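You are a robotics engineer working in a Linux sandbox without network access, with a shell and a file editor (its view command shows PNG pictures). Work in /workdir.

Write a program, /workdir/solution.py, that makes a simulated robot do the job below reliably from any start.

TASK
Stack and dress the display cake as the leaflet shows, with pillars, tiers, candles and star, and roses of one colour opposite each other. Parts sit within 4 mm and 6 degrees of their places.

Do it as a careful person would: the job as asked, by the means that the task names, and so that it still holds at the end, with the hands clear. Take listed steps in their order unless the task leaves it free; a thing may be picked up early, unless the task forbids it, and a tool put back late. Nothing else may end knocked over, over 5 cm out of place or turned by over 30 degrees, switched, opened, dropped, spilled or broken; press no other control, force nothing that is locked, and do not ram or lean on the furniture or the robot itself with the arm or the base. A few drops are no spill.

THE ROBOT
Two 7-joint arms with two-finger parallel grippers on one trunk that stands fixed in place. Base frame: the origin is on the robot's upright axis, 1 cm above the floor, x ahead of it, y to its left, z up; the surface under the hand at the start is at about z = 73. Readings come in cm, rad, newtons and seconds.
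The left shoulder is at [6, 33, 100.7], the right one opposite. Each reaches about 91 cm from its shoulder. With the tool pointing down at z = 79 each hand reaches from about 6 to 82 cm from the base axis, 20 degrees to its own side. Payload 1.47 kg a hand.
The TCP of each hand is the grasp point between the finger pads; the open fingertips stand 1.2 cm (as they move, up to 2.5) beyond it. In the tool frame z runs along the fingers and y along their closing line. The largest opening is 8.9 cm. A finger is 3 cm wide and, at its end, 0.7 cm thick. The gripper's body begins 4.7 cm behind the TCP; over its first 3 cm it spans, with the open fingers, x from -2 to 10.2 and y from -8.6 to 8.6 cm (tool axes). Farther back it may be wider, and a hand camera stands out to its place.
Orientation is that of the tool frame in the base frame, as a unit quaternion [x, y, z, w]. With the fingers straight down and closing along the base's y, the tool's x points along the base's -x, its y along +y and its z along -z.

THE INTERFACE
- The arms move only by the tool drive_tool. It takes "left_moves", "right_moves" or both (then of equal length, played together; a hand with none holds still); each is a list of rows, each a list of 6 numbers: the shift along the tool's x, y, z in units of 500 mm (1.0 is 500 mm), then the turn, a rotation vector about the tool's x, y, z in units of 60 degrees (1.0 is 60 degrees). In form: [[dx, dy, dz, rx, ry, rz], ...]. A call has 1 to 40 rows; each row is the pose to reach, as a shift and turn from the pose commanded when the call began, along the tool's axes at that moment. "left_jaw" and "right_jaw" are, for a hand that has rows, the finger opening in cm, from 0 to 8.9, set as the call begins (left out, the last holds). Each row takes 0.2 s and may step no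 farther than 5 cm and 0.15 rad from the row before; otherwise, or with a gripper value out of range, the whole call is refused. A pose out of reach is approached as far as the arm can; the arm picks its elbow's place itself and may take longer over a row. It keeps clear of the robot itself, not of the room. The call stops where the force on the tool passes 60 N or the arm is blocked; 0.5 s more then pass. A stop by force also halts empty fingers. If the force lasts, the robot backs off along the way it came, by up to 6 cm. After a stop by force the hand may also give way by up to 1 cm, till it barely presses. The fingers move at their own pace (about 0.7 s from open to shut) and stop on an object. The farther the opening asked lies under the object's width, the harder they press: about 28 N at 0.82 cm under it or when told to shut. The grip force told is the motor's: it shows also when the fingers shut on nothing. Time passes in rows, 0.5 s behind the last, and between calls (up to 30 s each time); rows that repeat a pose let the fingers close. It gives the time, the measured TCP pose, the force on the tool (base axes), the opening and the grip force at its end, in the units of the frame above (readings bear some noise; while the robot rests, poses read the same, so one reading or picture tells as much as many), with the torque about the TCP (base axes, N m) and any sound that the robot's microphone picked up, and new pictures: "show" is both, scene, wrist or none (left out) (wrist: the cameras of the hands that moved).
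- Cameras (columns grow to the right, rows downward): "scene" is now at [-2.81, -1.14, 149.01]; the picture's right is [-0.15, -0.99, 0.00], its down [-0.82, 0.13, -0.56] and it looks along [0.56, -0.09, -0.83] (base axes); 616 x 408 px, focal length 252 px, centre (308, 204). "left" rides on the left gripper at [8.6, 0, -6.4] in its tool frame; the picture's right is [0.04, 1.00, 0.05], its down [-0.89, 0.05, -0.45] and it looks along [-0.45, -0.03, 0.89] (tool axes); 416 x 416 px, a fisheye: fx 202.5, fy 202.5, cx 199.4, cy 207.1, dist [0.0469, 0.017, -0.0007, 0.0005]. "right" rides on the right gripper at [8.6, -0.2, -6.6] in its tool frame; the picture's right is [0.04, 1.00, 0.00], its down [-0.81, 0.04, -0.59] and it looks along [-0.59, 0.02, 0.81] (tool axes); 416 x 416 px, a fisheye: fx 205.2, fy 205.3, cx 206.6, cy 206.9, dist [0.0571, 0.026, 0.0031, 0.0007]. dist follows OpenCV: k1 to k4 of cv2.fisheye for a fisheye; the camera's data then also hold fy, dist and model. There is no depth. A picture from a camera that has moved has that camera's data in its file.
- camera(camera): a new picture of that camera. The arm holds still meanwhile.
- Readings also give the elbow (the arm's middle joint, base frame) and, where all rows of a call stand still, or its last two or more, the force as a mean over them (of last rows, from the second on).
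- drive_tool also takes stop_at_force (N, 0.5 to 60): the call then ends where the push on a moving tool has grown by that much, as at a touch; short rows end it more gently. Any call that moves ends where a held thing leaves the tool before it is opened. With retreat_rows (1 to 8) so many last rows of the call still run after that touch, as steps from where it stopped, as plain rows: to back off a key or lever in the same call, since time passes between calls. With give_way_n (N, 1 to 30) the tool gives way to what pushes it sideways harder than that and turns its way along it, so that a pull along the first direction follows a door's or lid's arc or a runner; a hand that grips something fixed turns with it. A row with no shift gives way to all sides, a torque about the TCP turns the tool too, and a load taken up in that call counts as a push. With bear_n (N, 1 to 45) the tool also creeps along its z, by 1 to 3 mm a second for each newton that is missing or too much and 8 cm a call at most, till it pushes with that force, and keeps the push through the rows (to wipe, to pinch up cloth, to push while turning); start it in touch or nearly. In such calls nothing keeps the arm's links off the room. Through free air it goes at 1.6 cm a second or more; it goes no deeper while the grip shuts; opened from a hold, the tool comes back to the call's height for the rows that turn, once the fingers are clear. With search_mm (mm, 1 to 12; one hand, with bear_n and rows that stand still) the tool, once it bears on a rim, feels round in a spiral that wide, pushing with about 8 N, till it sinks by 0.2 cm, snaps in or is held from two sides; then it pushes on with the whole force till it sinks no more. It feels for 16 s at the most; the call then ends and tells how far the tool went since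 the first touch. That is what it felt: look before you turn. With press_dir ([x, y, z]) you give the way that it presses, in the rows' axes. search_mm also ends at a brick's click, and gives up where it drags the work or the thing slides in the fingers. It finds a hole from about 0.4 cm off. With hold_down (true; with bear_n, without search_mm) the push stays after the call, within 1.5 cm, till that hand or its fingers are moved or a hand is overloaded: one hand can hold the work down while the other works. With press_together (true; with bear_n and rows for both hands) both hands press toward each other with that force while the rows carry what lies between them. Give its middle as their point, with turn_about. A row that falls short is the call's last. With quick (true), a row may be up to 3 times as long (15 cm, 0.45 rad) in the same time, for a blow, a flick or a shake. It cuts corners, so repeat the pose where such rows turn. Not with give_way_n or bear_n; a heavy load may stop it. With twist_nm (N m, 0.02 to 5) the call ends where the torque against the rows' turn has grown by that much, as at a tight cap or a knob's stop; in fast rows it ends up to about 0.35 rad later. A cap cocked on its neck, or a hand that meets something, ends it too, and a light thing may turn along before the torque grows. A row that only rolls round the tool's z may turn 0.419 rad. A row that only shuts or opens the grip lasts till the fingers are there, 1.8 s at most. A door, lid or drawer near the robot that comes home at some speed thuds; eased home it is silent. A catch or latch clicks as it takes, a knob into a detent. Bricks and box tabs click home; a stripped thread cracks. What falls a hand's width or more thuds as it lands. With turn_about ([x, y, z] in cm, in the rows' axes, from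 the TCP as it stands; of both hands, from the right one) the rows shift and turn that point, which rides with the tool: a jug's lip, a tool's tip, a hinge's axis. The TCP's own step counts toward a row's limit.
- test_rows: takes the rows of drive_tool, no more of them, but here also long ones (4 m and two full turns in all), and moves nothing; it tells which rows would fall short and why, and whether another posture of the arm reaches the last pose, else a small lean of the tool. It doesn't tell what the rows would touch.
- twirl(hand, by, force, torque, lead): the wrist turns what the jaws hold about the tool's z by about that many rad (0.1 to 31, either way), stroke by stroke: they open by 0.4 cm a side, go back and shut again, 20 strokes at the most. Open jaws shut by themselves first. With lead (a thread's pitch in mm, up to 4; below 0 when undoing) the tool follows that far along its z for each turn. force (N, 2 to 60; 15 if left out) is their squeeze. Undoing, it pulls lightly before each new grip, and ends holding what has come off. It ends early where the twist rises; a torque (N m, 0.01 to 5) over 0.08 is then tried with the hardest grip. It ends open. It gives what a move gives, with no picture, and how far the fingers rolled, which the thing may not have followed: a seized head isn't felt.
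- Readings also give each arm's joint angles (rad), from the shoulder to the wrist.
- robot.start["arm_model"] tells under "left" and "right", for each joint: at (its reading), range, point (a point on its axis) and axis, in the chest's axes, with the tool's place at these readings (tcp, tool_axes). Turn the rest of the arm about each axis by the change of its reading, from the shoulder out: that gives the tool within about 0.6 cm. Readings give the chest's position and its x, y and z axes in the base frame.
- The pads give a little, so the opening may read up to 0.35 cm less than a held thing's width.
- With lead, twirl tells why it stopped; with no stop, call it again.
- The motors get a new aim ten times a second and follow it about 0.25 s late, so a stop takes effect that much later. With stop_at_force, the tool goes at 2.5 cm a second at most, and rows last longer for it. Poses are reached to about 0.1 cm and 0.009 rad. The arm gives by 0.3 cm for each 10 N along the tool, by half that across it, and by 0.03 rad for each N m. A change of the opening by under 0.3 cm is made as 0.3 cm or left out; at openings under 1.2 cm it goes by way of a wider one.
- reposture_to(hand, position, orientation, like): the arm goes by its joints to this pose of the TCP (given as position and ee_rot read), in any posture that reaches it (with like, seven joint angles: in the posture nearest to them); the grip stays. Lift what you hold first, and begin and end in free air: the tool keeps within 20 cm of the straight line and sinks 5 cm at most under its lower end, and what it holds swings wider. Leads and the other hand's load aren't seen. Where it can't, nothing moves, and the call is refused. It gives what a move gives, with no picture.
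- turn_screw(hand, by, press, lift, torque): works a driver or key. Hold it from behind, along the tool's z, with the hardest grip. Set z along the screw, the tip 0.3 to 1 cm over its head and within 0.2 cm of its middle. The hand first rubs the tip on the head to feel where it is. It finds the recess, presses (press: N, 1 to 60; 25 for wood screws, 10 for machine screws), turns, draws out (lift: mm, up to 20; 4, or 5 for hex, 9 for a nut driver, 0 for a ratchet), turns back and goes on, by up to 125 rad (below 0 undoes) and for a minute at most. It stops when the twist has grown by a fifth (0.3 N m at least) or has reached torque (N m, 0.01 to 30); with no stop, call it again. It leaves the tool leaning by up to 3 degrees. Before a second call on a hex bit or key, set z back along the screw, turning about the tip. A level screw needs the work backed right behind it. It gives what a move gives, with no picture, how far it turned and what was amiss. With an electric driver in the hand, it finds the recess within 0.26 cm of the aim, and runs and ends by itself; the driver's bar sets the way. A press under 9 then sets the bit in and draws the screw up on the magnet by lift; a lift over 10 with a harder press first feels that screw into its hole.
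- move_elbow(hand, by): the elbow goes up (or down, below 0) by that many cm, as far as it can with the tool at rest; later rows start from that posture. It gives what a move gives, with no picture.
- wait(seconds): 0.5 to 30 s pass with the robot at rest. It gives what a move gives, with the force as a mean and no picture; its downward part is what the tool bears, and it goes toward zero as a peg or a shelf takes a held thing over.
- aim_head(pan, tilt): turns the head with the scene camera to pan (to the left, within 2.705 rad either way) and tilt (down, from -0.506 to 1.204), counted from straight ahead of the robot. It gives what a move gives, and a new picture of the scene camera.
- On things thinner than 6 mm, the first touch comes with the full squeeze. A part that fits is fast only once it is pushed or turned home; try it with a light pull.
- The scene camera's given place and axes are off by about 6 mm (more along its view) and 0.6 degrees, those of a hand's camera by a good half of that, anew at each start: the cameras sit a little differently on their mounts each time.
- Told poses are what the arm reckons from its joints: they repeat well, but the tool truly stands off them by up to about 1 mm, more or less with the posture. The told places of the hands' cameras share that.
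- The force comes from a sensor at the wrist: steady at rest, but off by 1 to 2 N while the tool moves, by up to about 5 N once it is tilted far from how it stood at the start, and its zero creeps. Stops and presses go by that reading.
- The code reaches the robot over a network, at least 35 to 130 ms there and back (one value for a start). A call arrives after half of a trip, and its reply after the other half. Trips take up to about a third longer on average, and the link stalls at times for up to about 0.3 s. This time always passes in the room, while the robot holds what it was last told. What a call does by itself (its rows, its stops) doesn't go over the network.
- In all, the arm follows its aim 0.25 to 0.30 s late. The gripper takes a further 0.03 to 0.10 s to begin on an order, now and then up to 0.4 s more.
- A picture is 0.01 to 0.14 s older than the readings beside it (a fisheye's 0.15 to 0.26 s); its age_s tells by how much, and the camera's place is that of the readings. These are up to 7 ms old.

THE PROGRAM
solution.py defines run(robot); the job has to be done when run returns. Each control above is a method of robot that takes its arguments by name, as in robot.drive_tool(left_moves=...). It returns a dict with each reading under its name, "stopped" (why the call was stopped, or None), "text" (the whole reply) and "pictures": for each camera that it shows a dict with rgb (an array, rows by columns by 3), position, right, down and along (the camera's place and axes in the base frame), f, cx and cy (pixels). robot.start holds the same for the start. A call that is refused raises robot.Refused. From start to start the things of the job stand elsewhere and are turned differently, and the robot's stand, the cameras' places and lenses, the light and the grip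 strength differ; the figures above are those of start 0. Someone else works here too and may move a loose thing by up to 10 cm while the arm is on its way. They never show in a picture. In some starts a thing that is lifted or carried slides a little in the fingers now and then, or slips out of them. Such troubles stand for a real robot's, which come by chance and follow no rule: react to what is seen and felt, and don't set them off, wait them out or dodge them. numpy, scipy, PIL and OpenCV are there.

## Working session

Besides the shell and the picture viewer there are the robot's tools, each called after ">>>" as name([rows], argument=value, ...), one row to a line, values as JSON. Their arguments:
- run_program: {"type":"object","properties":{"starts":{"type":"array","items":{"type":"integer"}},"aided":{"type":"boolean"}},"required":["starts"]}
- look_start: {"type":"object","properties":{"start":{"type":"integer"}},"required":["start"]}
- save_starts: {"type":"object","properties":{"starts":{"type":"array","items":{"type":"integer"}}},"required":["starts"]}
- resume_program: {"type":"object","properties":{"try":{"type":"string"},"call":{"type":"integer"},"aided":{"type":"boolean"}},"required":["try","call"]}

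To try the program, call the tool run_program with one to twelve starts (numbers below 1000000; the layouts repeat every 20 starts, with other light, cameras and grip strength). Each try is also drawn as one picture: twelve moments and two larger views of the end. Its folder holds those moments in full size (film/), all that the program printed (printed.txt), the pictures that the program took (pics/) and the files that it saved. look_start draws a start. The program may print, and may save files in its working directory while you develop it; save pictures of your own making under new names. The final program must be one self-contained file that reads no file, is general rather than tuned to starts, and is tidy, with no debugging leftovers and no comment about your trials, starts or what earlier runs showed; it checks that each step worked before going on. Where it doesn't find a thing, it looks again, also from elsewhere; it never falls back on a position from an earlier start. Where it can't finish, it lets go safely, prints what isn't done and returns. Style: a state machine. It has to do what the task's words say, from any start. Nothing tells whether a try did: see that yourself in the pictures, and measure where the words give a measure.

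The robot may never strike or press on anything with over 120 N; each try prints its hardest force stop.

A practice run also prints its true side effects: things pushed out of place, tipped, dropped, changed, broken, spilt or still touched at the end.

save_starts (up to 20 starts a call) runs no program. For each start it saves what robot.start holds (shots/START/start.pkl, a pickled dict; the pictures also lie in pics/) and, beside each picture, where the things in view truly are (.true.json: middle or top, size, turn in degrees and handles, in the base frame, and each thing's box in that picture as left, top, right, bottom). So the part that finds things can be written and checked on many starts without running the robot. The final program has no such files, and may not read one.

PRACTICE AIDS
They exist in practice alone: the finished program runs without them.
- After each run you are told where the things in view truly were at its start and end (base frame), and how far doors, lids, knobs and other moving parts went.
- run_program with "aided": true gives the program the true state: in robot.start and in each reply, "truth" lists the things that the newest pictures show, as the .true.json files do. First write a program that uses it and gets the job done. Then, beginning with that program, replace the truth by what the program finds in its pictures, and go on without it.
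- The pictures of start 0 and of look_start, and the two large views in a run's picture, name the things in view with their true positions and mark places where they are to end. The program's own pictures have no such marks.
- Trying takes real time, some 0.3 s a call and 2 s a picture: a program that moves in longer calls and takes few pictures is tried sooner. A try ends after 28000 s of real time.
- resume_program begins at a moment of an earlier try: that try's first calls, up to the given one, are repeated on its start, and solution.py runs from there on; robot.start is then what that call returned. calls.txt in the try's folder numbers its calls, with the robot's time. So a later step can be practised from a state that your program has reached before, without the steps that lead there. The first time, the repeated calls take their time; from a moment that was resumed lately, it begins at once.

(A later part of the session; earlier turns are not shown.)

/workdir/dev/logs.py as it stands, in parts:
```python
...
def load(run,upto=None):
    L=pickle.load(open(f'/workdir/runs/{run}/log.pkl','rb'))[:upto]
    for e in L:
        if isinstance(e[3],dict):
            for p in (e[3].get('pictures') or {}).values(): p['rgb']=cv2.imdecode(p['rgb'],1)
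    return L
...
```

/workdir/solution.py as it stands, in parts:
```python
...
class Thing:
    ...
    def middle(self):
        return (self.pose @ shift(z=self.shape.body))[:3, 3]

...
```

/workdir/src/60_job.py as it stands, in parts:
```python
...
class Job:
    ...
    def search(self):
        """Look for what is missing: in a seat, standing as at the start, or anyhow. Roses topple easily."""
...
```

View /tmp/end2.png

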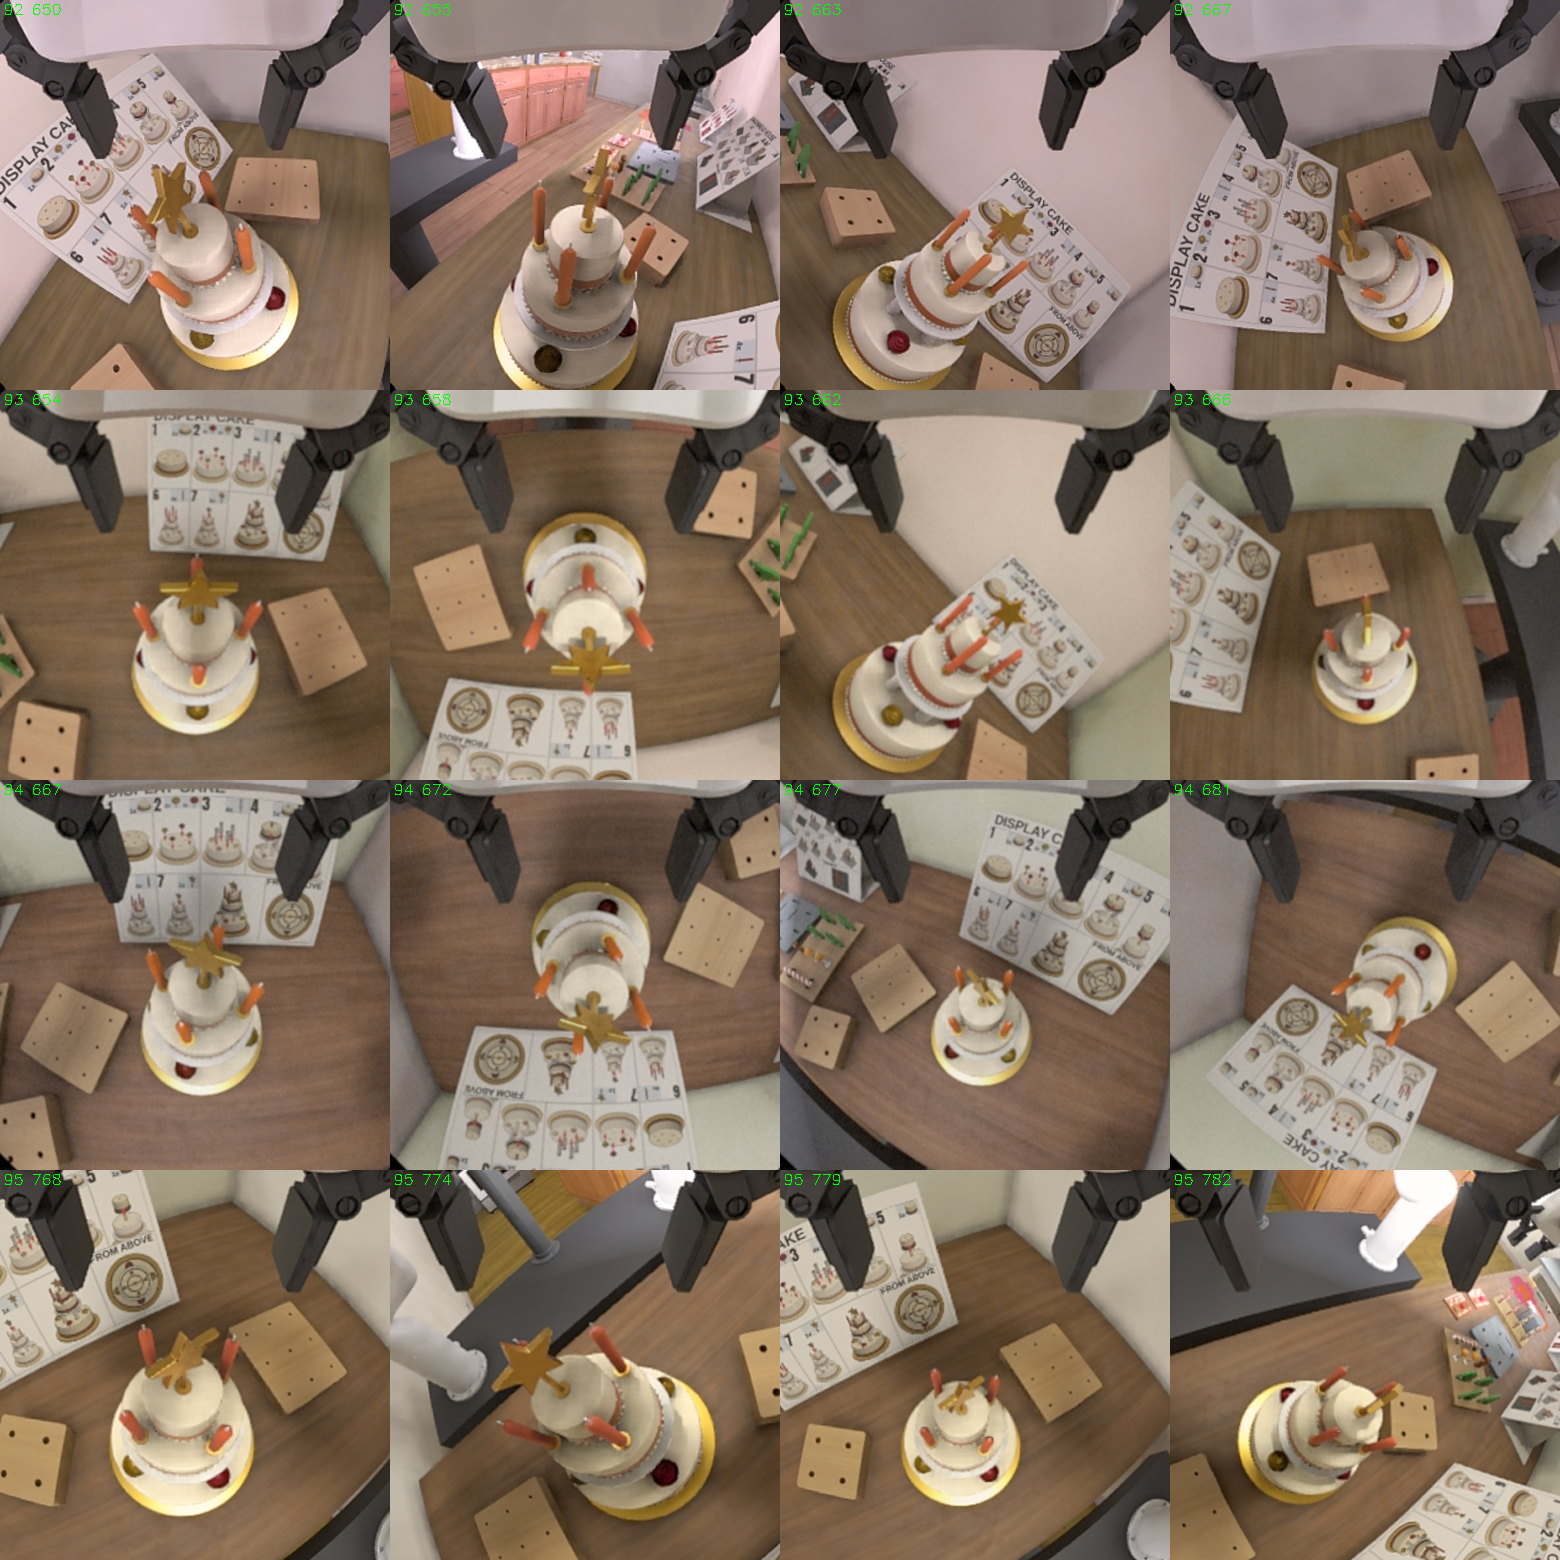

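View /workdir/runs/046_start94/film.png

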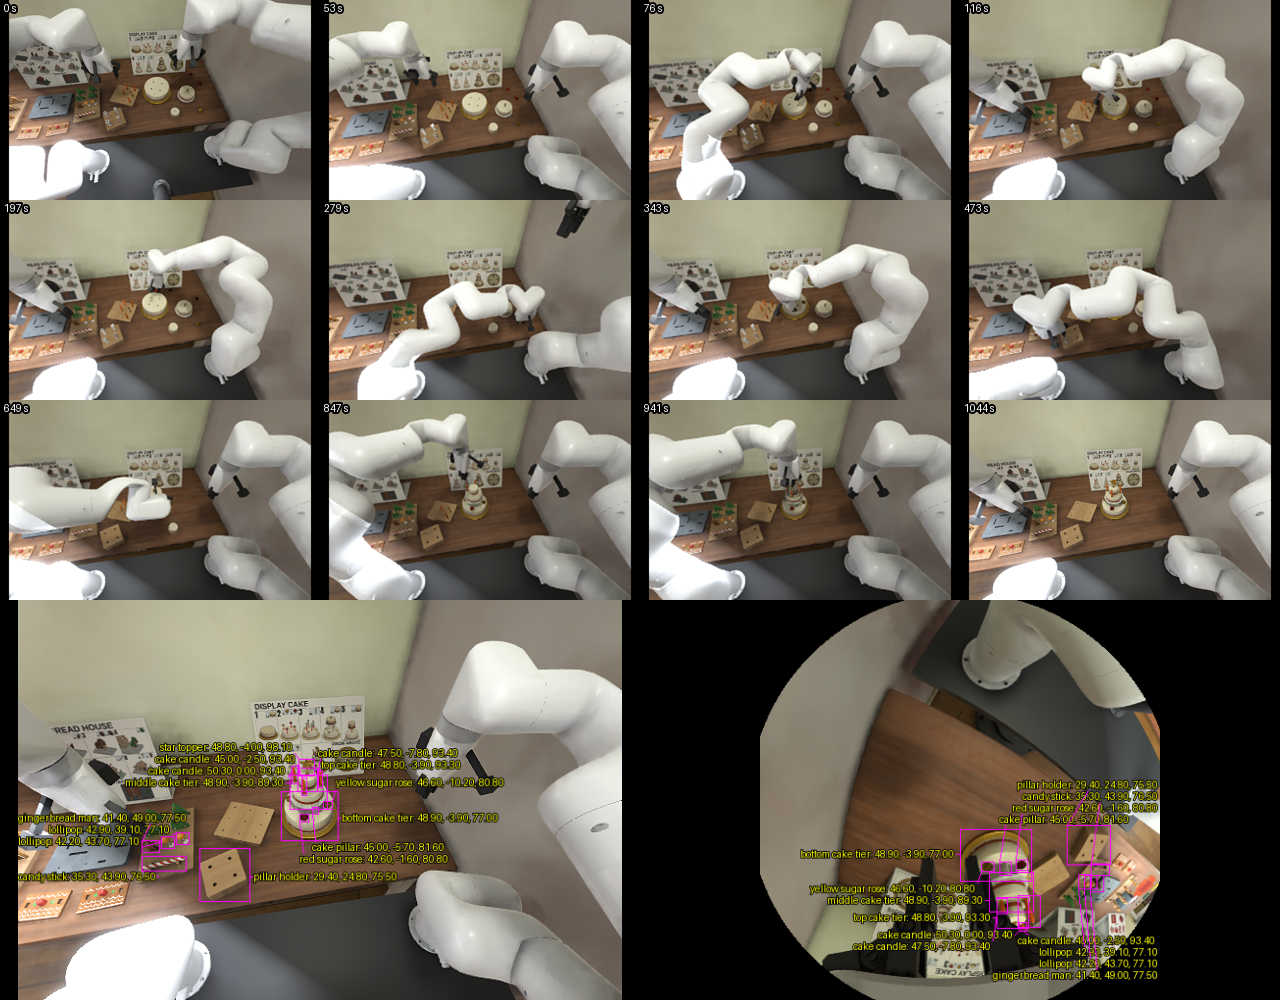

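View /tmp/end0.png

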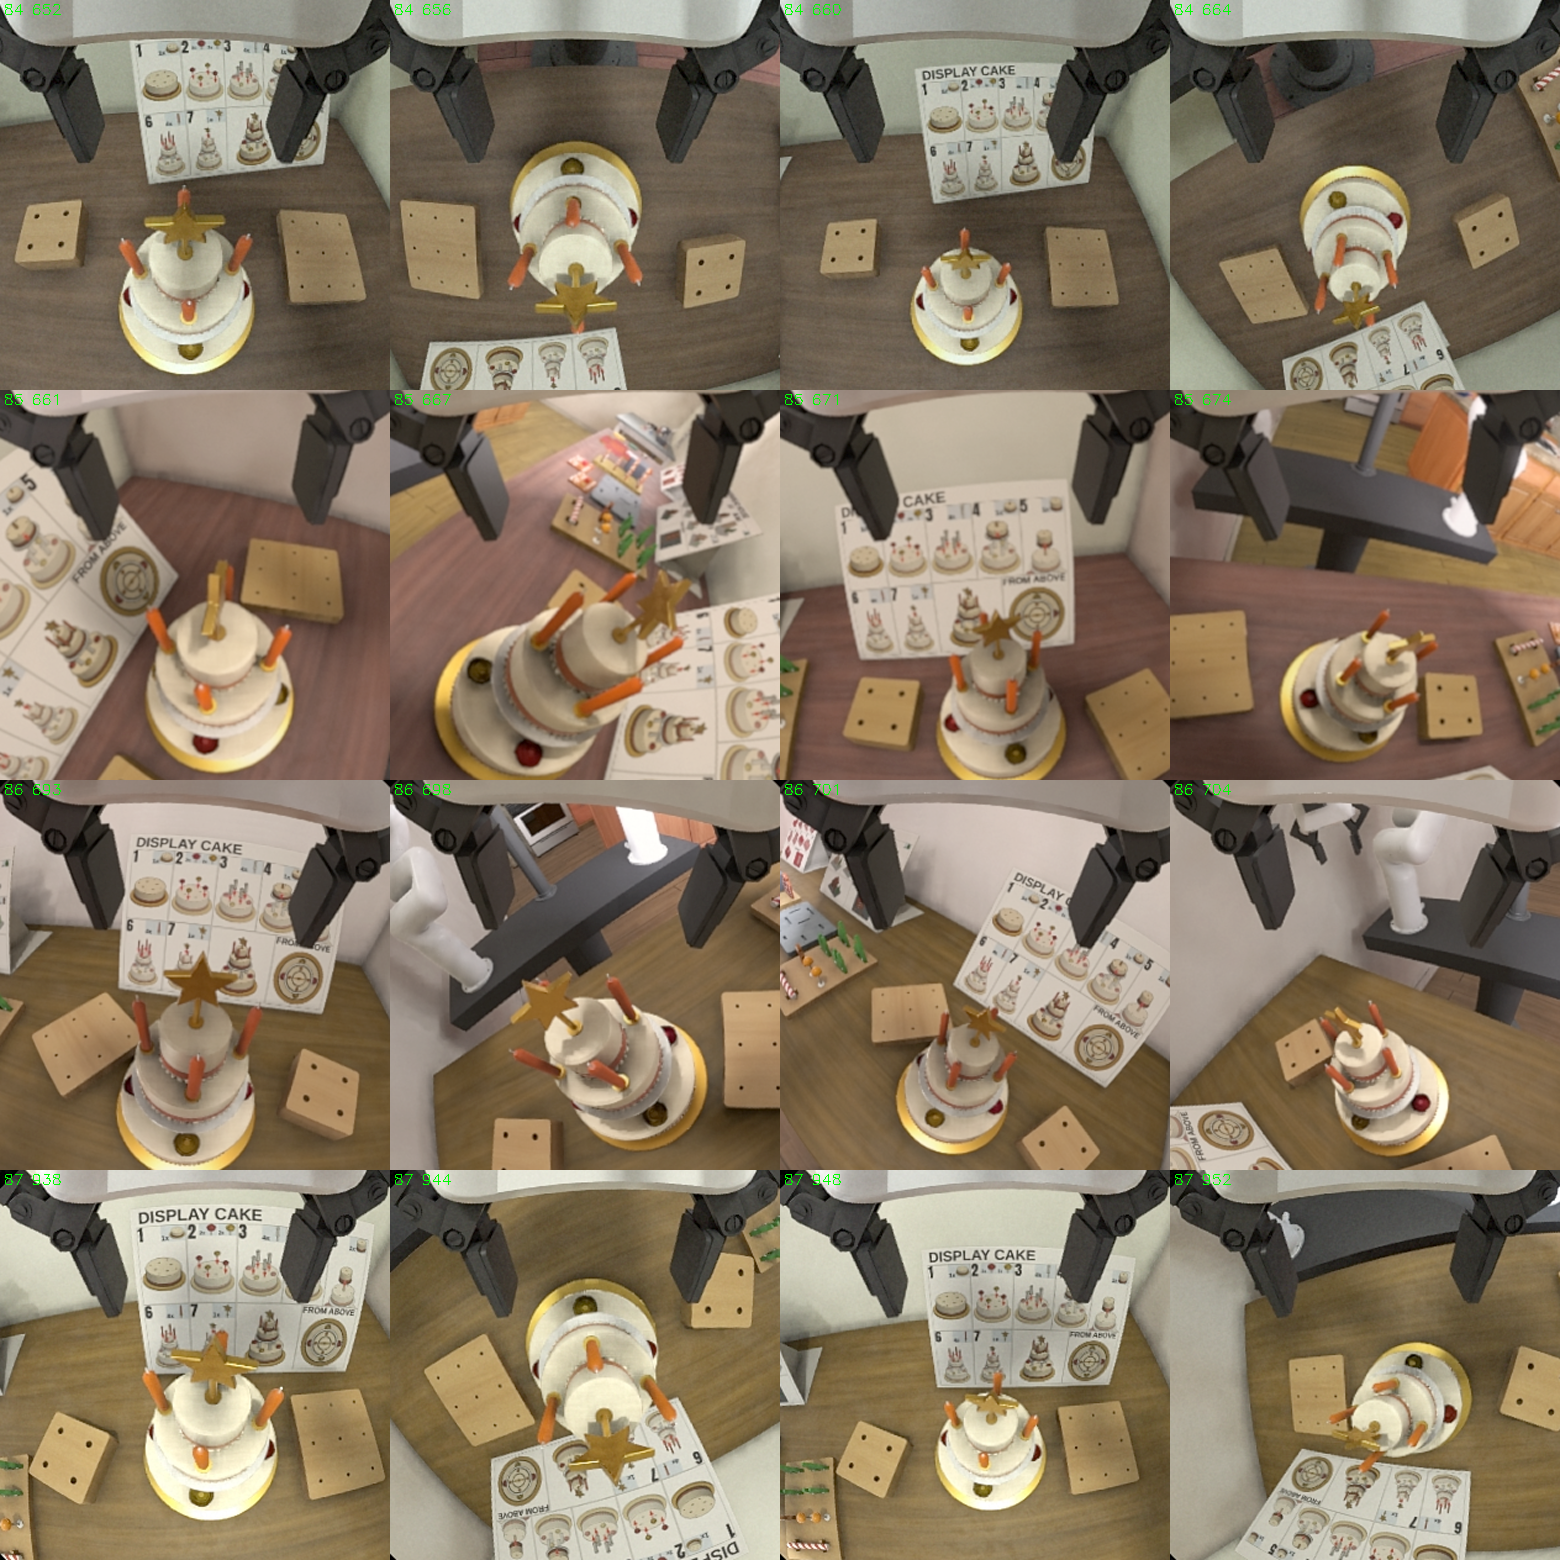

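View /tmp/end1.png

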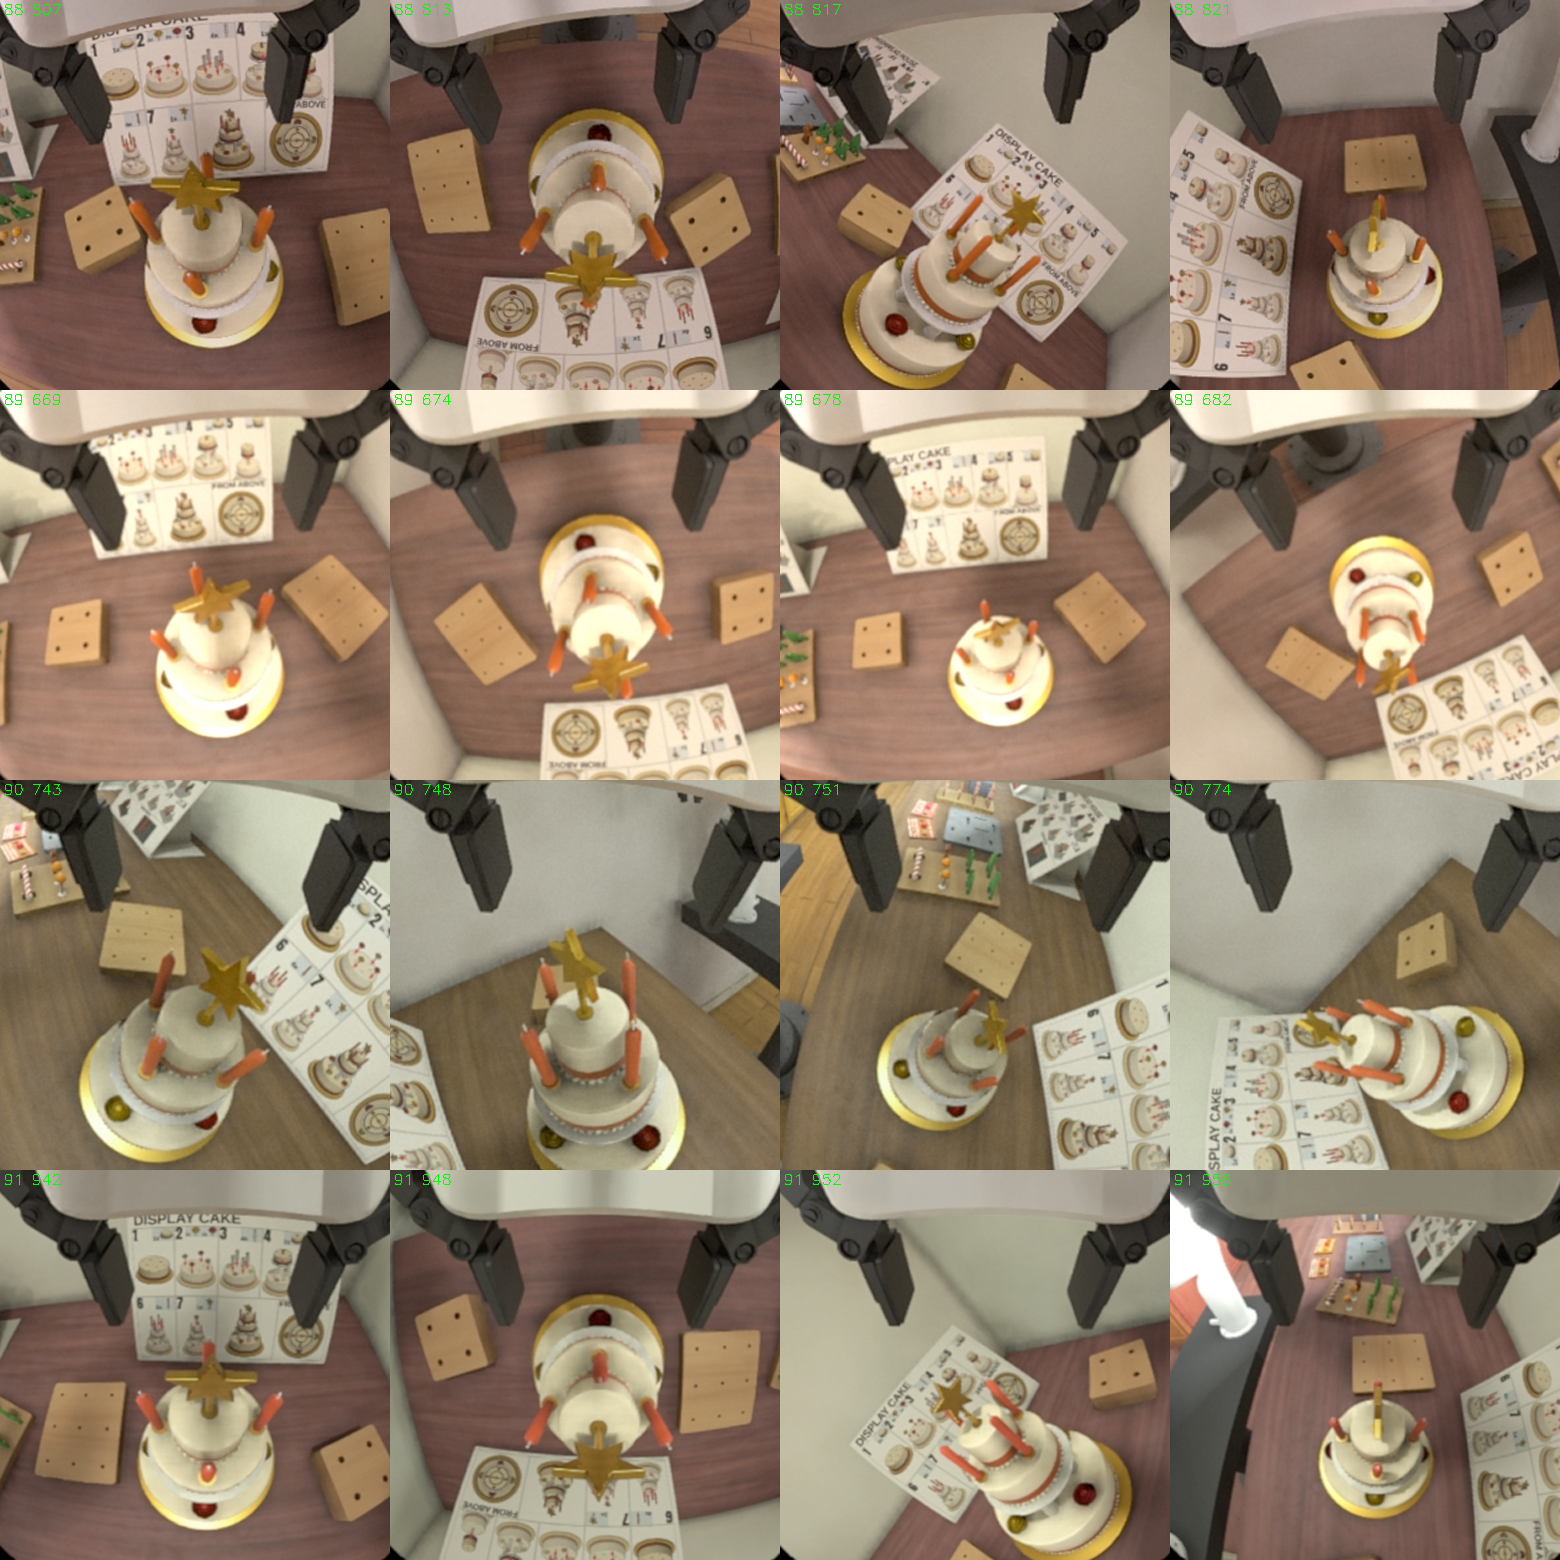

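```bash
cd /workdir && python - <<'EOF'
import glob,re,cv2,json,numpy as np
rows=[]
for s in (87,91,95):
    fs=sorted((int(re.search(r'/(\d+)_\w+.png',f)[1]),f) for f in glob.glob(f'runs/046_start{s}/pics/*.png'))
    out=[]
    for n,(i,f) in enumerate(fs[:60]):
        try: p=json.load(open(f[:-4]+'.json'))['position']
        except Exception: p=[0,0,0]
        if n>24: out.append(f'{i}{f.split("_")[-1][0]}({p[0]:.0f},{p[1]:.0f},{p[2]:.0f})')
    print(s,' '.join(out))
EOF
```

```text
87 103r(41,-38,100) 106r(28,-28,100) 115l(17,-15,92) 119l(17,-15,85) 124l(17,-15,85) 130l(48,-2,94) 140l(48,-2,98) 145l(24,-13,92) 149l(24,-13,85) 154l(24,-13,85) 160l(43,6,94) 170l(44,6,98) 178r(47,-30,89) 183r(46,-31,83) 188r(35,-27,102) 197l(34,-35,99) 202l(40,-29,97) 206l(44,-0,114) 210l(32,-2,110) 217l(54,19,100) 220l(39,23,100) 223l(25,17,100) 230r(34,-28,96) 233r(52,-37,97) 238r(43,-0,114) 242r(40,10,112) 248r(54,-25,101) 255r(38,-38,101) 258r(25,-28,101) 262r(37,-35,88) 267r(47,-46,90) 269r(47,-46,90) 274r(35,-44,93) 279r(36,-40,92) 283r(36,-46,88)
91 124r(41,-24,97) 129r(28,-31,100) 135r(56,-25,92) 140r(56,-25,85) 144r(56,-25,85) 150r(52,-11,94) 161r(52,-11,98) 166r(55,-21,92) 171r(55,-21,85) 175r(55,-21,85) 182r(43,8,94) 192r(42,8,98) 200l(18,-5,92) 204l(18,-5,85) 209l(21,-5,105) 215l(28,-11,90) 218l(28,-11,90) 221l(28,-11,90) 231r(27,-9,92) 236r(42,-10,91) 240r(30,3,88) 244r(45,-4,88) 277l(28,-3,91) 281l(32,-8,87) 285l(32,-8,87) 314l(29,9,105) 319l(28,9,90) 322l(28,9,90) 325l(28,9,90) 328l(28,9,92) 332l(38,-4,87) 335l(37,1,91) 338l(43,14,90) 343l(39,18,89) 347l(38,18,83)
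95 115r(32,-32,99) 120r(26,-40,103) 126r(57,-36,93) 131r(57,-36,86) 136r(60,-34,106) 139r(55,-38,91) 143r(55,-38,91) 146r(55,-38,91) 153r(54,-26,90) 156r(60,-29,93) 162r(66,-29,92) 167r(54,-39,93) 173r(64,-27,91) 177r(64,-27,84) 182r(64,-27,84) 204l(40,-7,115) 207l(40,-7,115) 211l(40,-7,115) 214l(40,-7,115) 217l(40,-7,115) 220l(40,-7,115) 222r(38,-26,124) 244r(50,-17,97) 254r(54,-22,96) 261r(66,-28,93) 265r(66,-28,86) 270r(66,-28,86) 274r(50,-15,95) 284r(50,-16,98) 289r(40,-34,90) 293r(40,-36,83) 297r(40,-36,83) 305r(35,4,92) 315r(34,5,96) 322l(16,-21,93)
```

```bash
cd /workdir && python - <<'EOF'
import glob,cv2,numpy as np
rows=[]
for s,ii in ((87,(178,183,188,262)),(91,(200,204,209,215)),(95,(126,131,136,139))):
    ims=[]
    for i in ii:
        f,=glob.glob(f'runs/046_start{s}/pics/{i:03d}_*.png')
        im=cv2.imread(f)[::-1,::-1][30:386,30:386]; im=cv2.resize(im,(390,390),interpolation=cv2.INTER_CUBIC)
        im=(255*(im/255)**.65).astype('uint8'); cv2.putText(im,f'{s} {i}',(3,14),0,.5,(0,255,0),1); ims.append(im)
    rows.append(np.hstack(ims))
cv2.imwrite('/tmp/lost.png',np.vstack(rows))
EOF
```

```text
(no output)
```

View /tmp/lost.png

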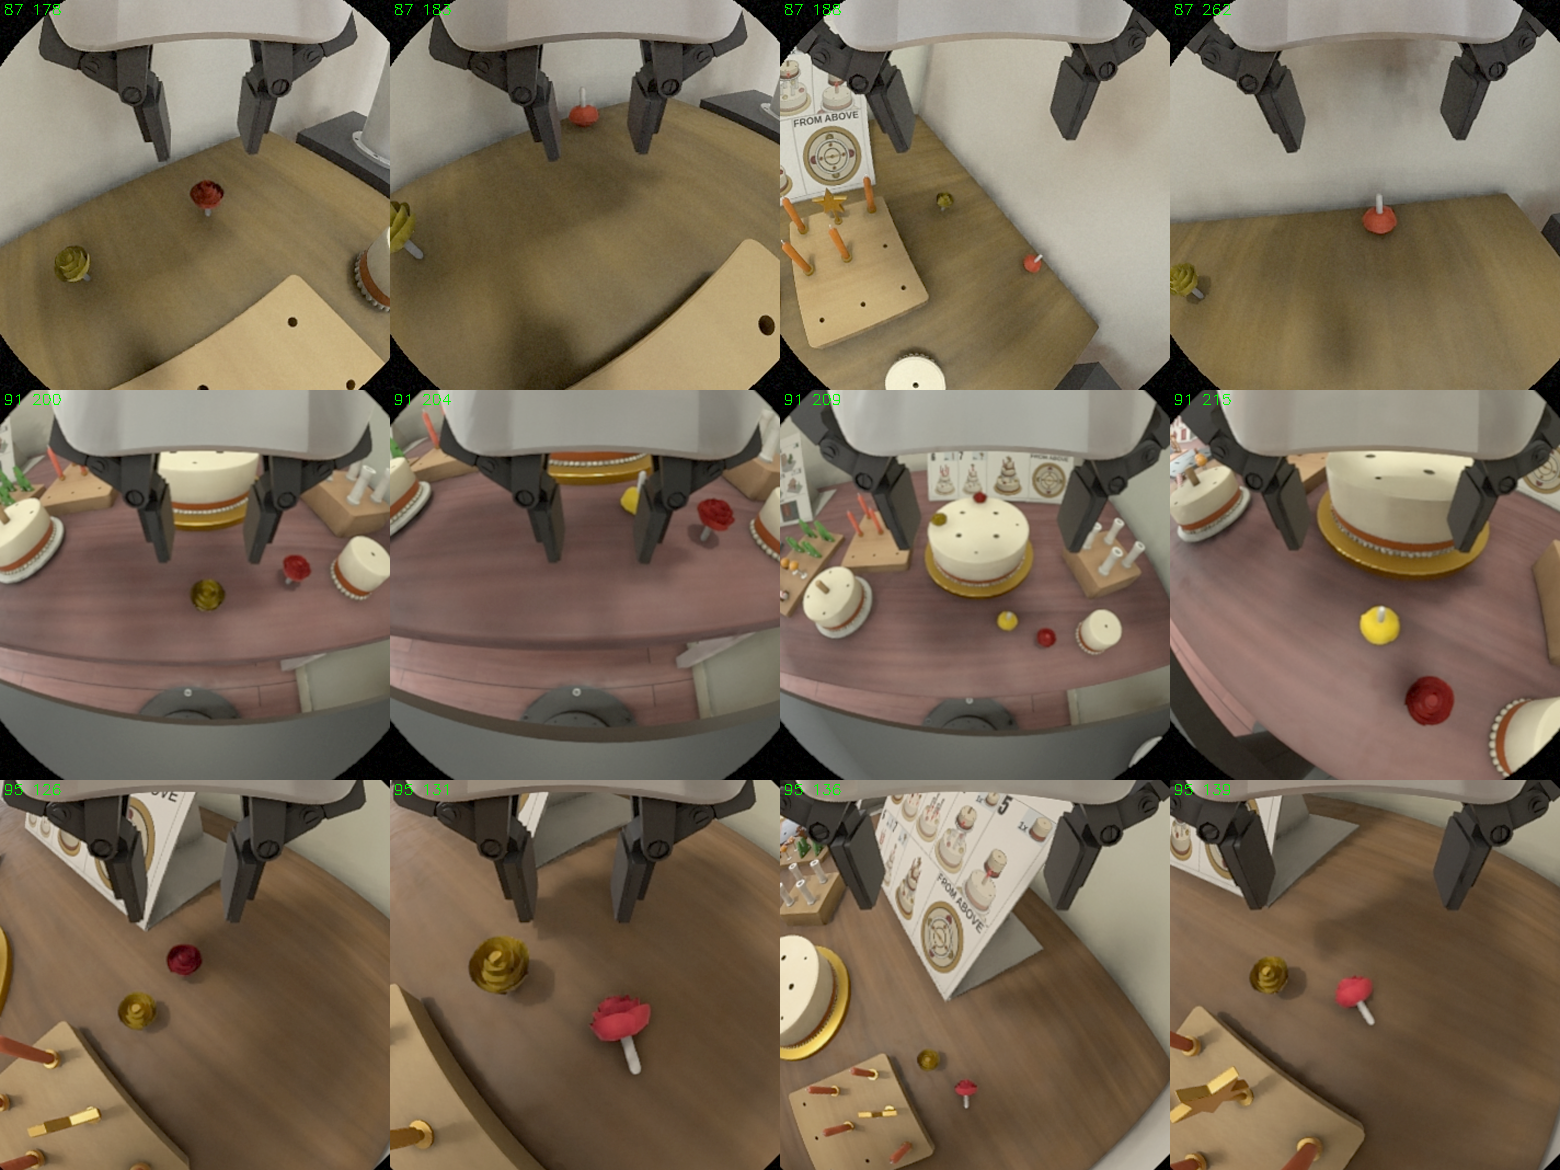

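```bash
cd /workdir && python - <<'EOF'
import numpy as np
# start: cake (x,y,z,yaw), pillars, roses, middle(x,y,z,yaw), top, candles, star(x,y,z,yaw)
D={
84:((53.3,-3.5,76.6,93),[(50.5,-6.4,81),(50.3,-.8,81)],[(47,-3.8,80.2),(53.6,-9.7,80.2),(53,2.9,80.2)],(53.2,-3.4,88.3,-88),(53.2,-3.4,92),[(53.1,.5,92.1),(57.1,-3.3,92.1),(49.3,-3.6,92.1),(53.3,-7.3,92.1)],(53.2,-3.3,96.6,-88)),
85:((61.1,-4.8,78,-75),[(64.7,-6.8,82.3),(63.1,-1.3,82.3),(59.1,-8.3,82.3),(57.6,-2.8,82.3)],[(67.2,-3.1,81.6),(59.5,1.4,81.6),(55,-6.4,81.6),(62.8,-10.9,81.6)],(61.1,-4.8,89.7,-74),(61.1,-4.8,93.4),[(60,-1,93.5),(62.2,-8.6,93.5),(57.3,-5.8,93.5),(64.9,-3.7,93.5)],(61.1,-4.9,98,105)),
86:((57.2,-8.9,78.3,-87),[(54.2,-6.2,82.7),(54.5,-11.8,82.7)],[(63.5,-8.6,81.9),(56.9,-2.5,81.9),(50.9,-9.1,81.9),(57.5,-15.2,81.9)],(57.2,-8.9,90,-87),(57.1,-8.9,93.7),[(61.1,-8.7,93.8),(57,-5,93.8),(57.3,-12.9,93.8),(53.3,-9.1,93.8)],(57.2,-8.9,98.3,-87)),
87:((50.4,-1.1,77.8,-105),[(46.5,-3.3,82.6),(52.6,-4.9,82.6)],[(43.6,.8,81.8),(48.6,-7.8,81.8),(57.1,-2.9,81.8)],(50.4,-1.1,90.7,75),(50.3,-1.1,94.8),[(49.3,-5.2,95),(51.5,3.1,95),(46.2,0,95),(54.6,-2.2,95)],(50.4,-1.1,99.9,-105)),
88:((54.9,-2.6,78,-100),[(52.3,1,82.9),(51.2,-5.2,82.9),(57.5,-6.3,82.9)],[(53.7,-9.6,82),(47.9,-1.4,82),(56,4.3,82)],(54.9,-2.6,91,-100),(54.8,-2.6,95.2),[(55.6,1.7,95.3),(54.2,-6.9,95.3),(50.6,-1.9,95.3),(59.2,-3.4,95.3)],(54.8,-2.6,100.2,-100)),
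89:((53,-2.7,77.8,-75),[(50.9,-6.2,82.2),(49.4,-.7,82.2)],[(51.3,3.5,81.4),(46.8,-4.3,81.4),(54.6,-8.9,81.4)],(53,-2.7,89.6,105),(52.9,-2.7,93.4),[(54,-6.6,93.5),(49.1,-3.6,93.5),(52,1.2,93.5),(56.9,-1.6,93.5)],(52.9,-2.7,98,105)),
90:((65.3,-3.5,78,-73),[(63.4,-7.1,82.4),(61.7,-1.5,82.4)],[(67.2,-9.6,81.6),(59.2,-5.4,81.6),(63.5,2.7,81.6)],(65.4,-3.4,89.8,-163),(65.4,-3.5,93.6),[(64.2,.4,93.7),(69.2,-2.2,93.7),(61.6,-4.5,93.7),(66.6,-7.2,93.7)],(65.4,-3.5,98.2,-73)),
91:((49.8,-4,77.6,-91),[(46.6,-7.2,82.5),(46.6,-.7,82.5)],[(57,-4.2,81.7),(49.7,-11.1,81.7),(42.7,-3.9,81.7),(50,3.1,81.7)],(49.9,-4,90.8,-90),(49.8,-4,95),[(54.3,-4,95.1),(49.9,-8.4,95.1),(49.8,.4,95.1),(45.5,-4,95.1)],(49.8,-4,100.1,90)),
92:((64.2,1.7,78.8,-83),[(67.8,-1.1,83.7),(61.4,-1.9,83.7),(60.6,4.5,83.7)],[(63.4,8.8,82.9),(57.2,.8,82.9),(65.1,-5.4,82.9)],(64.2,1.7,92,-83),(64.1,1.7,96.2),[(64.7,-2.6,96.3),(68.6,2.2,96.3),(59.8,1.2,96.3),(63.6,6.2,96.3)],(64.1,1.7,101.3,-83)),
93:((54.3,-.6,78.3,-89),[(51.3,2.2,82.8),(51.3,-3.6,82.8),(57.2,-3.5,82.8)],[(47.8,-.7,82),(54.2,5.9,82),(54.3,-7.2,82)],(54.2,-.6,90.3,-89),(54.2,-.6,94.2),[(54.2,3.4,94.3),(54.3,-4.7,94.3),(50.1,-.6,94.3),(58.2,-.5,94.3)],(54.2,-.6,98.8,90)),
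94:((48.9,-3.9,77,-110),[(45,-5.7,81.6)],[(42.6,-1.6,80.8),(51.1,2.4,80.8),(46.6,-10.2,80.8)],(48.9,-3.9,89.3,-110),(48.8,-3.9,93.3),[(50.3,0,93.4),(45,-2.5,93.4),(47.5,-7.8,93.4)],(48.8,-4,98.1,-110)),
95:((41.3,-11.7,78.4,-83),[(38.7,-14.9,82.7),(38.1,-9.2,82.7)],[(35,-12.4,82),(42.1,-18,82),(40.5,-5.4,82)],(41.2,-11.7,90.1,-83),(41.2,-11.8,93.9),[(41.7,-15.7,94),(45.1,-11.2,94),(37.3,-12.2,94),(40.7,-7.8,94)],(41.2,-11.8,98.4,-84))}
for s,(c,P,R,M,T,C,S) in D.items():
    k=(M[2]-c[2])/12.7; e=[]
    for pts,r,a0,z in((P,4.243,45,4.55),(R,6.6,0,3.75),([M],0,0,12.7),([T],0,0,16.2),(C,4.1,0,16.5),([S],0,0,21)):
        for p in pts:
            a=np.radians(c[3]+a0+90*np.arange(4)); kk=k*12.7/12.2
            e.append(np.hypot(c[0]+kk*r*np.cos(a)-p[0],c[1]+kk*r*np.sin(a)-p[1]).min())
    h=[(q[2]-c[2])/(k*12.7/12.2) for q in (P[0],R[0],T,C[0],S)]
    print(s,f'worst sideways {10*max(e):.1f} mm; heights at nominal size',np.round(h,1),'turns',(M[3]-c[3]+45)%90-45,(S[3]-c[3]+90)%180-90)
EOF
md5sum solution.py runs/046_start95/solution.py; head -30 solution.py
```

```text
84 worst sideways 2.4 mm; heights at nominal size [ 4.6  3.8 16.1 16.2 20.9] turns -1 -1
85 worst sideways 1.0 mm; heights at nominal size [ 4.5  3.8 16.1 16.2 20.9] turns 1 0
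86 worst sideways 1.3 mm; heights at nominal size [ 4.6  3.8 16.1 16.2 20.9] turns 0 0
87 worst sideways 1.1 mm; heights at nominal size [ 4.5  3.8 16.1 16.3 20.9] turns 0 0
88 worst sideways 1.2 mm; heights at nominal size [ 4.6  3.8 16.1 16.2 20.8] turns 0 0
89 worst sideways 1.4 mm; heights at nominal size [ 4.5  3.7 16.1 16.2 20.9] turns 0 0
90 worst sideways 1.8 mm; heights at nominal size [ 4.5  3.7 16.1 16.2 20.9] turns 0 0
91 worst sideways 1.8 mm; heights at nominal size [ 4.5  3.8 16.1 16.2 20.8] turns 1 1
92 worst sideways 1.1 mm; heights at nominal size [ 4.5  3.8 16.1 16.2 20.8] turns 0 0
93 worst sideways 1.8 mm; heights at nominal size [ 4.6  3.8 16.2 16.3 20.8] turns 0 -1
94 worst sideways 1.4 mm; heights at nominal size [ 4.6  3.8 16.2 16.3 20.9] turns 0 0
95 worst sideways 1.4 mm; heights at nominal size [ 4.5  3.8 16.2 16.3 20.9] turns 0 -1
c058c460e080e6330feb4f341ca454b5  solution.py
c058c460e080e6330feb4f341ca454b5  runs/046_start95/solution.py
"""Stack and dress the display cake as its leaflet shows.

A state machine (class Job) surveys the table, calibrates both hand cameras on the holes of the
bottom tier and reads the leaflet. For each seat, in the leaflet's order, it then locates, grasps,
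carries, aims, inserts, releases and verifies one part.

Lengths are in cm. Poses are 4x4 matrices in the base frame. A part's own frame has its origin at
the foot and z along the axis. Shapes are given at nominal size; the kit's scale is measured.
"""
import itertools
from contextlib import suppress
from copy import copy
from dataclasses import dataclass
from enum import Enum, auto

import cv2
import numpy as np
from numpy.linalg import inv, norm
from scipy.optimize import least_squares
from scipy.spatial.transform import Rotation

UP = np.array([0.0, 0.0, 1.0])
DOWNWARD = np.diag([-1.0, 1.0, -1.0, 1.0])      # the tool pointing down, its camera toward the robot
HAND_EYE = np.array([8.6, 0.0, -6.5])           # about where that camera sits on the tool
WIDE_OPEN = 8.9


class Trouble(Exception):
    """A step did not work out."""
```

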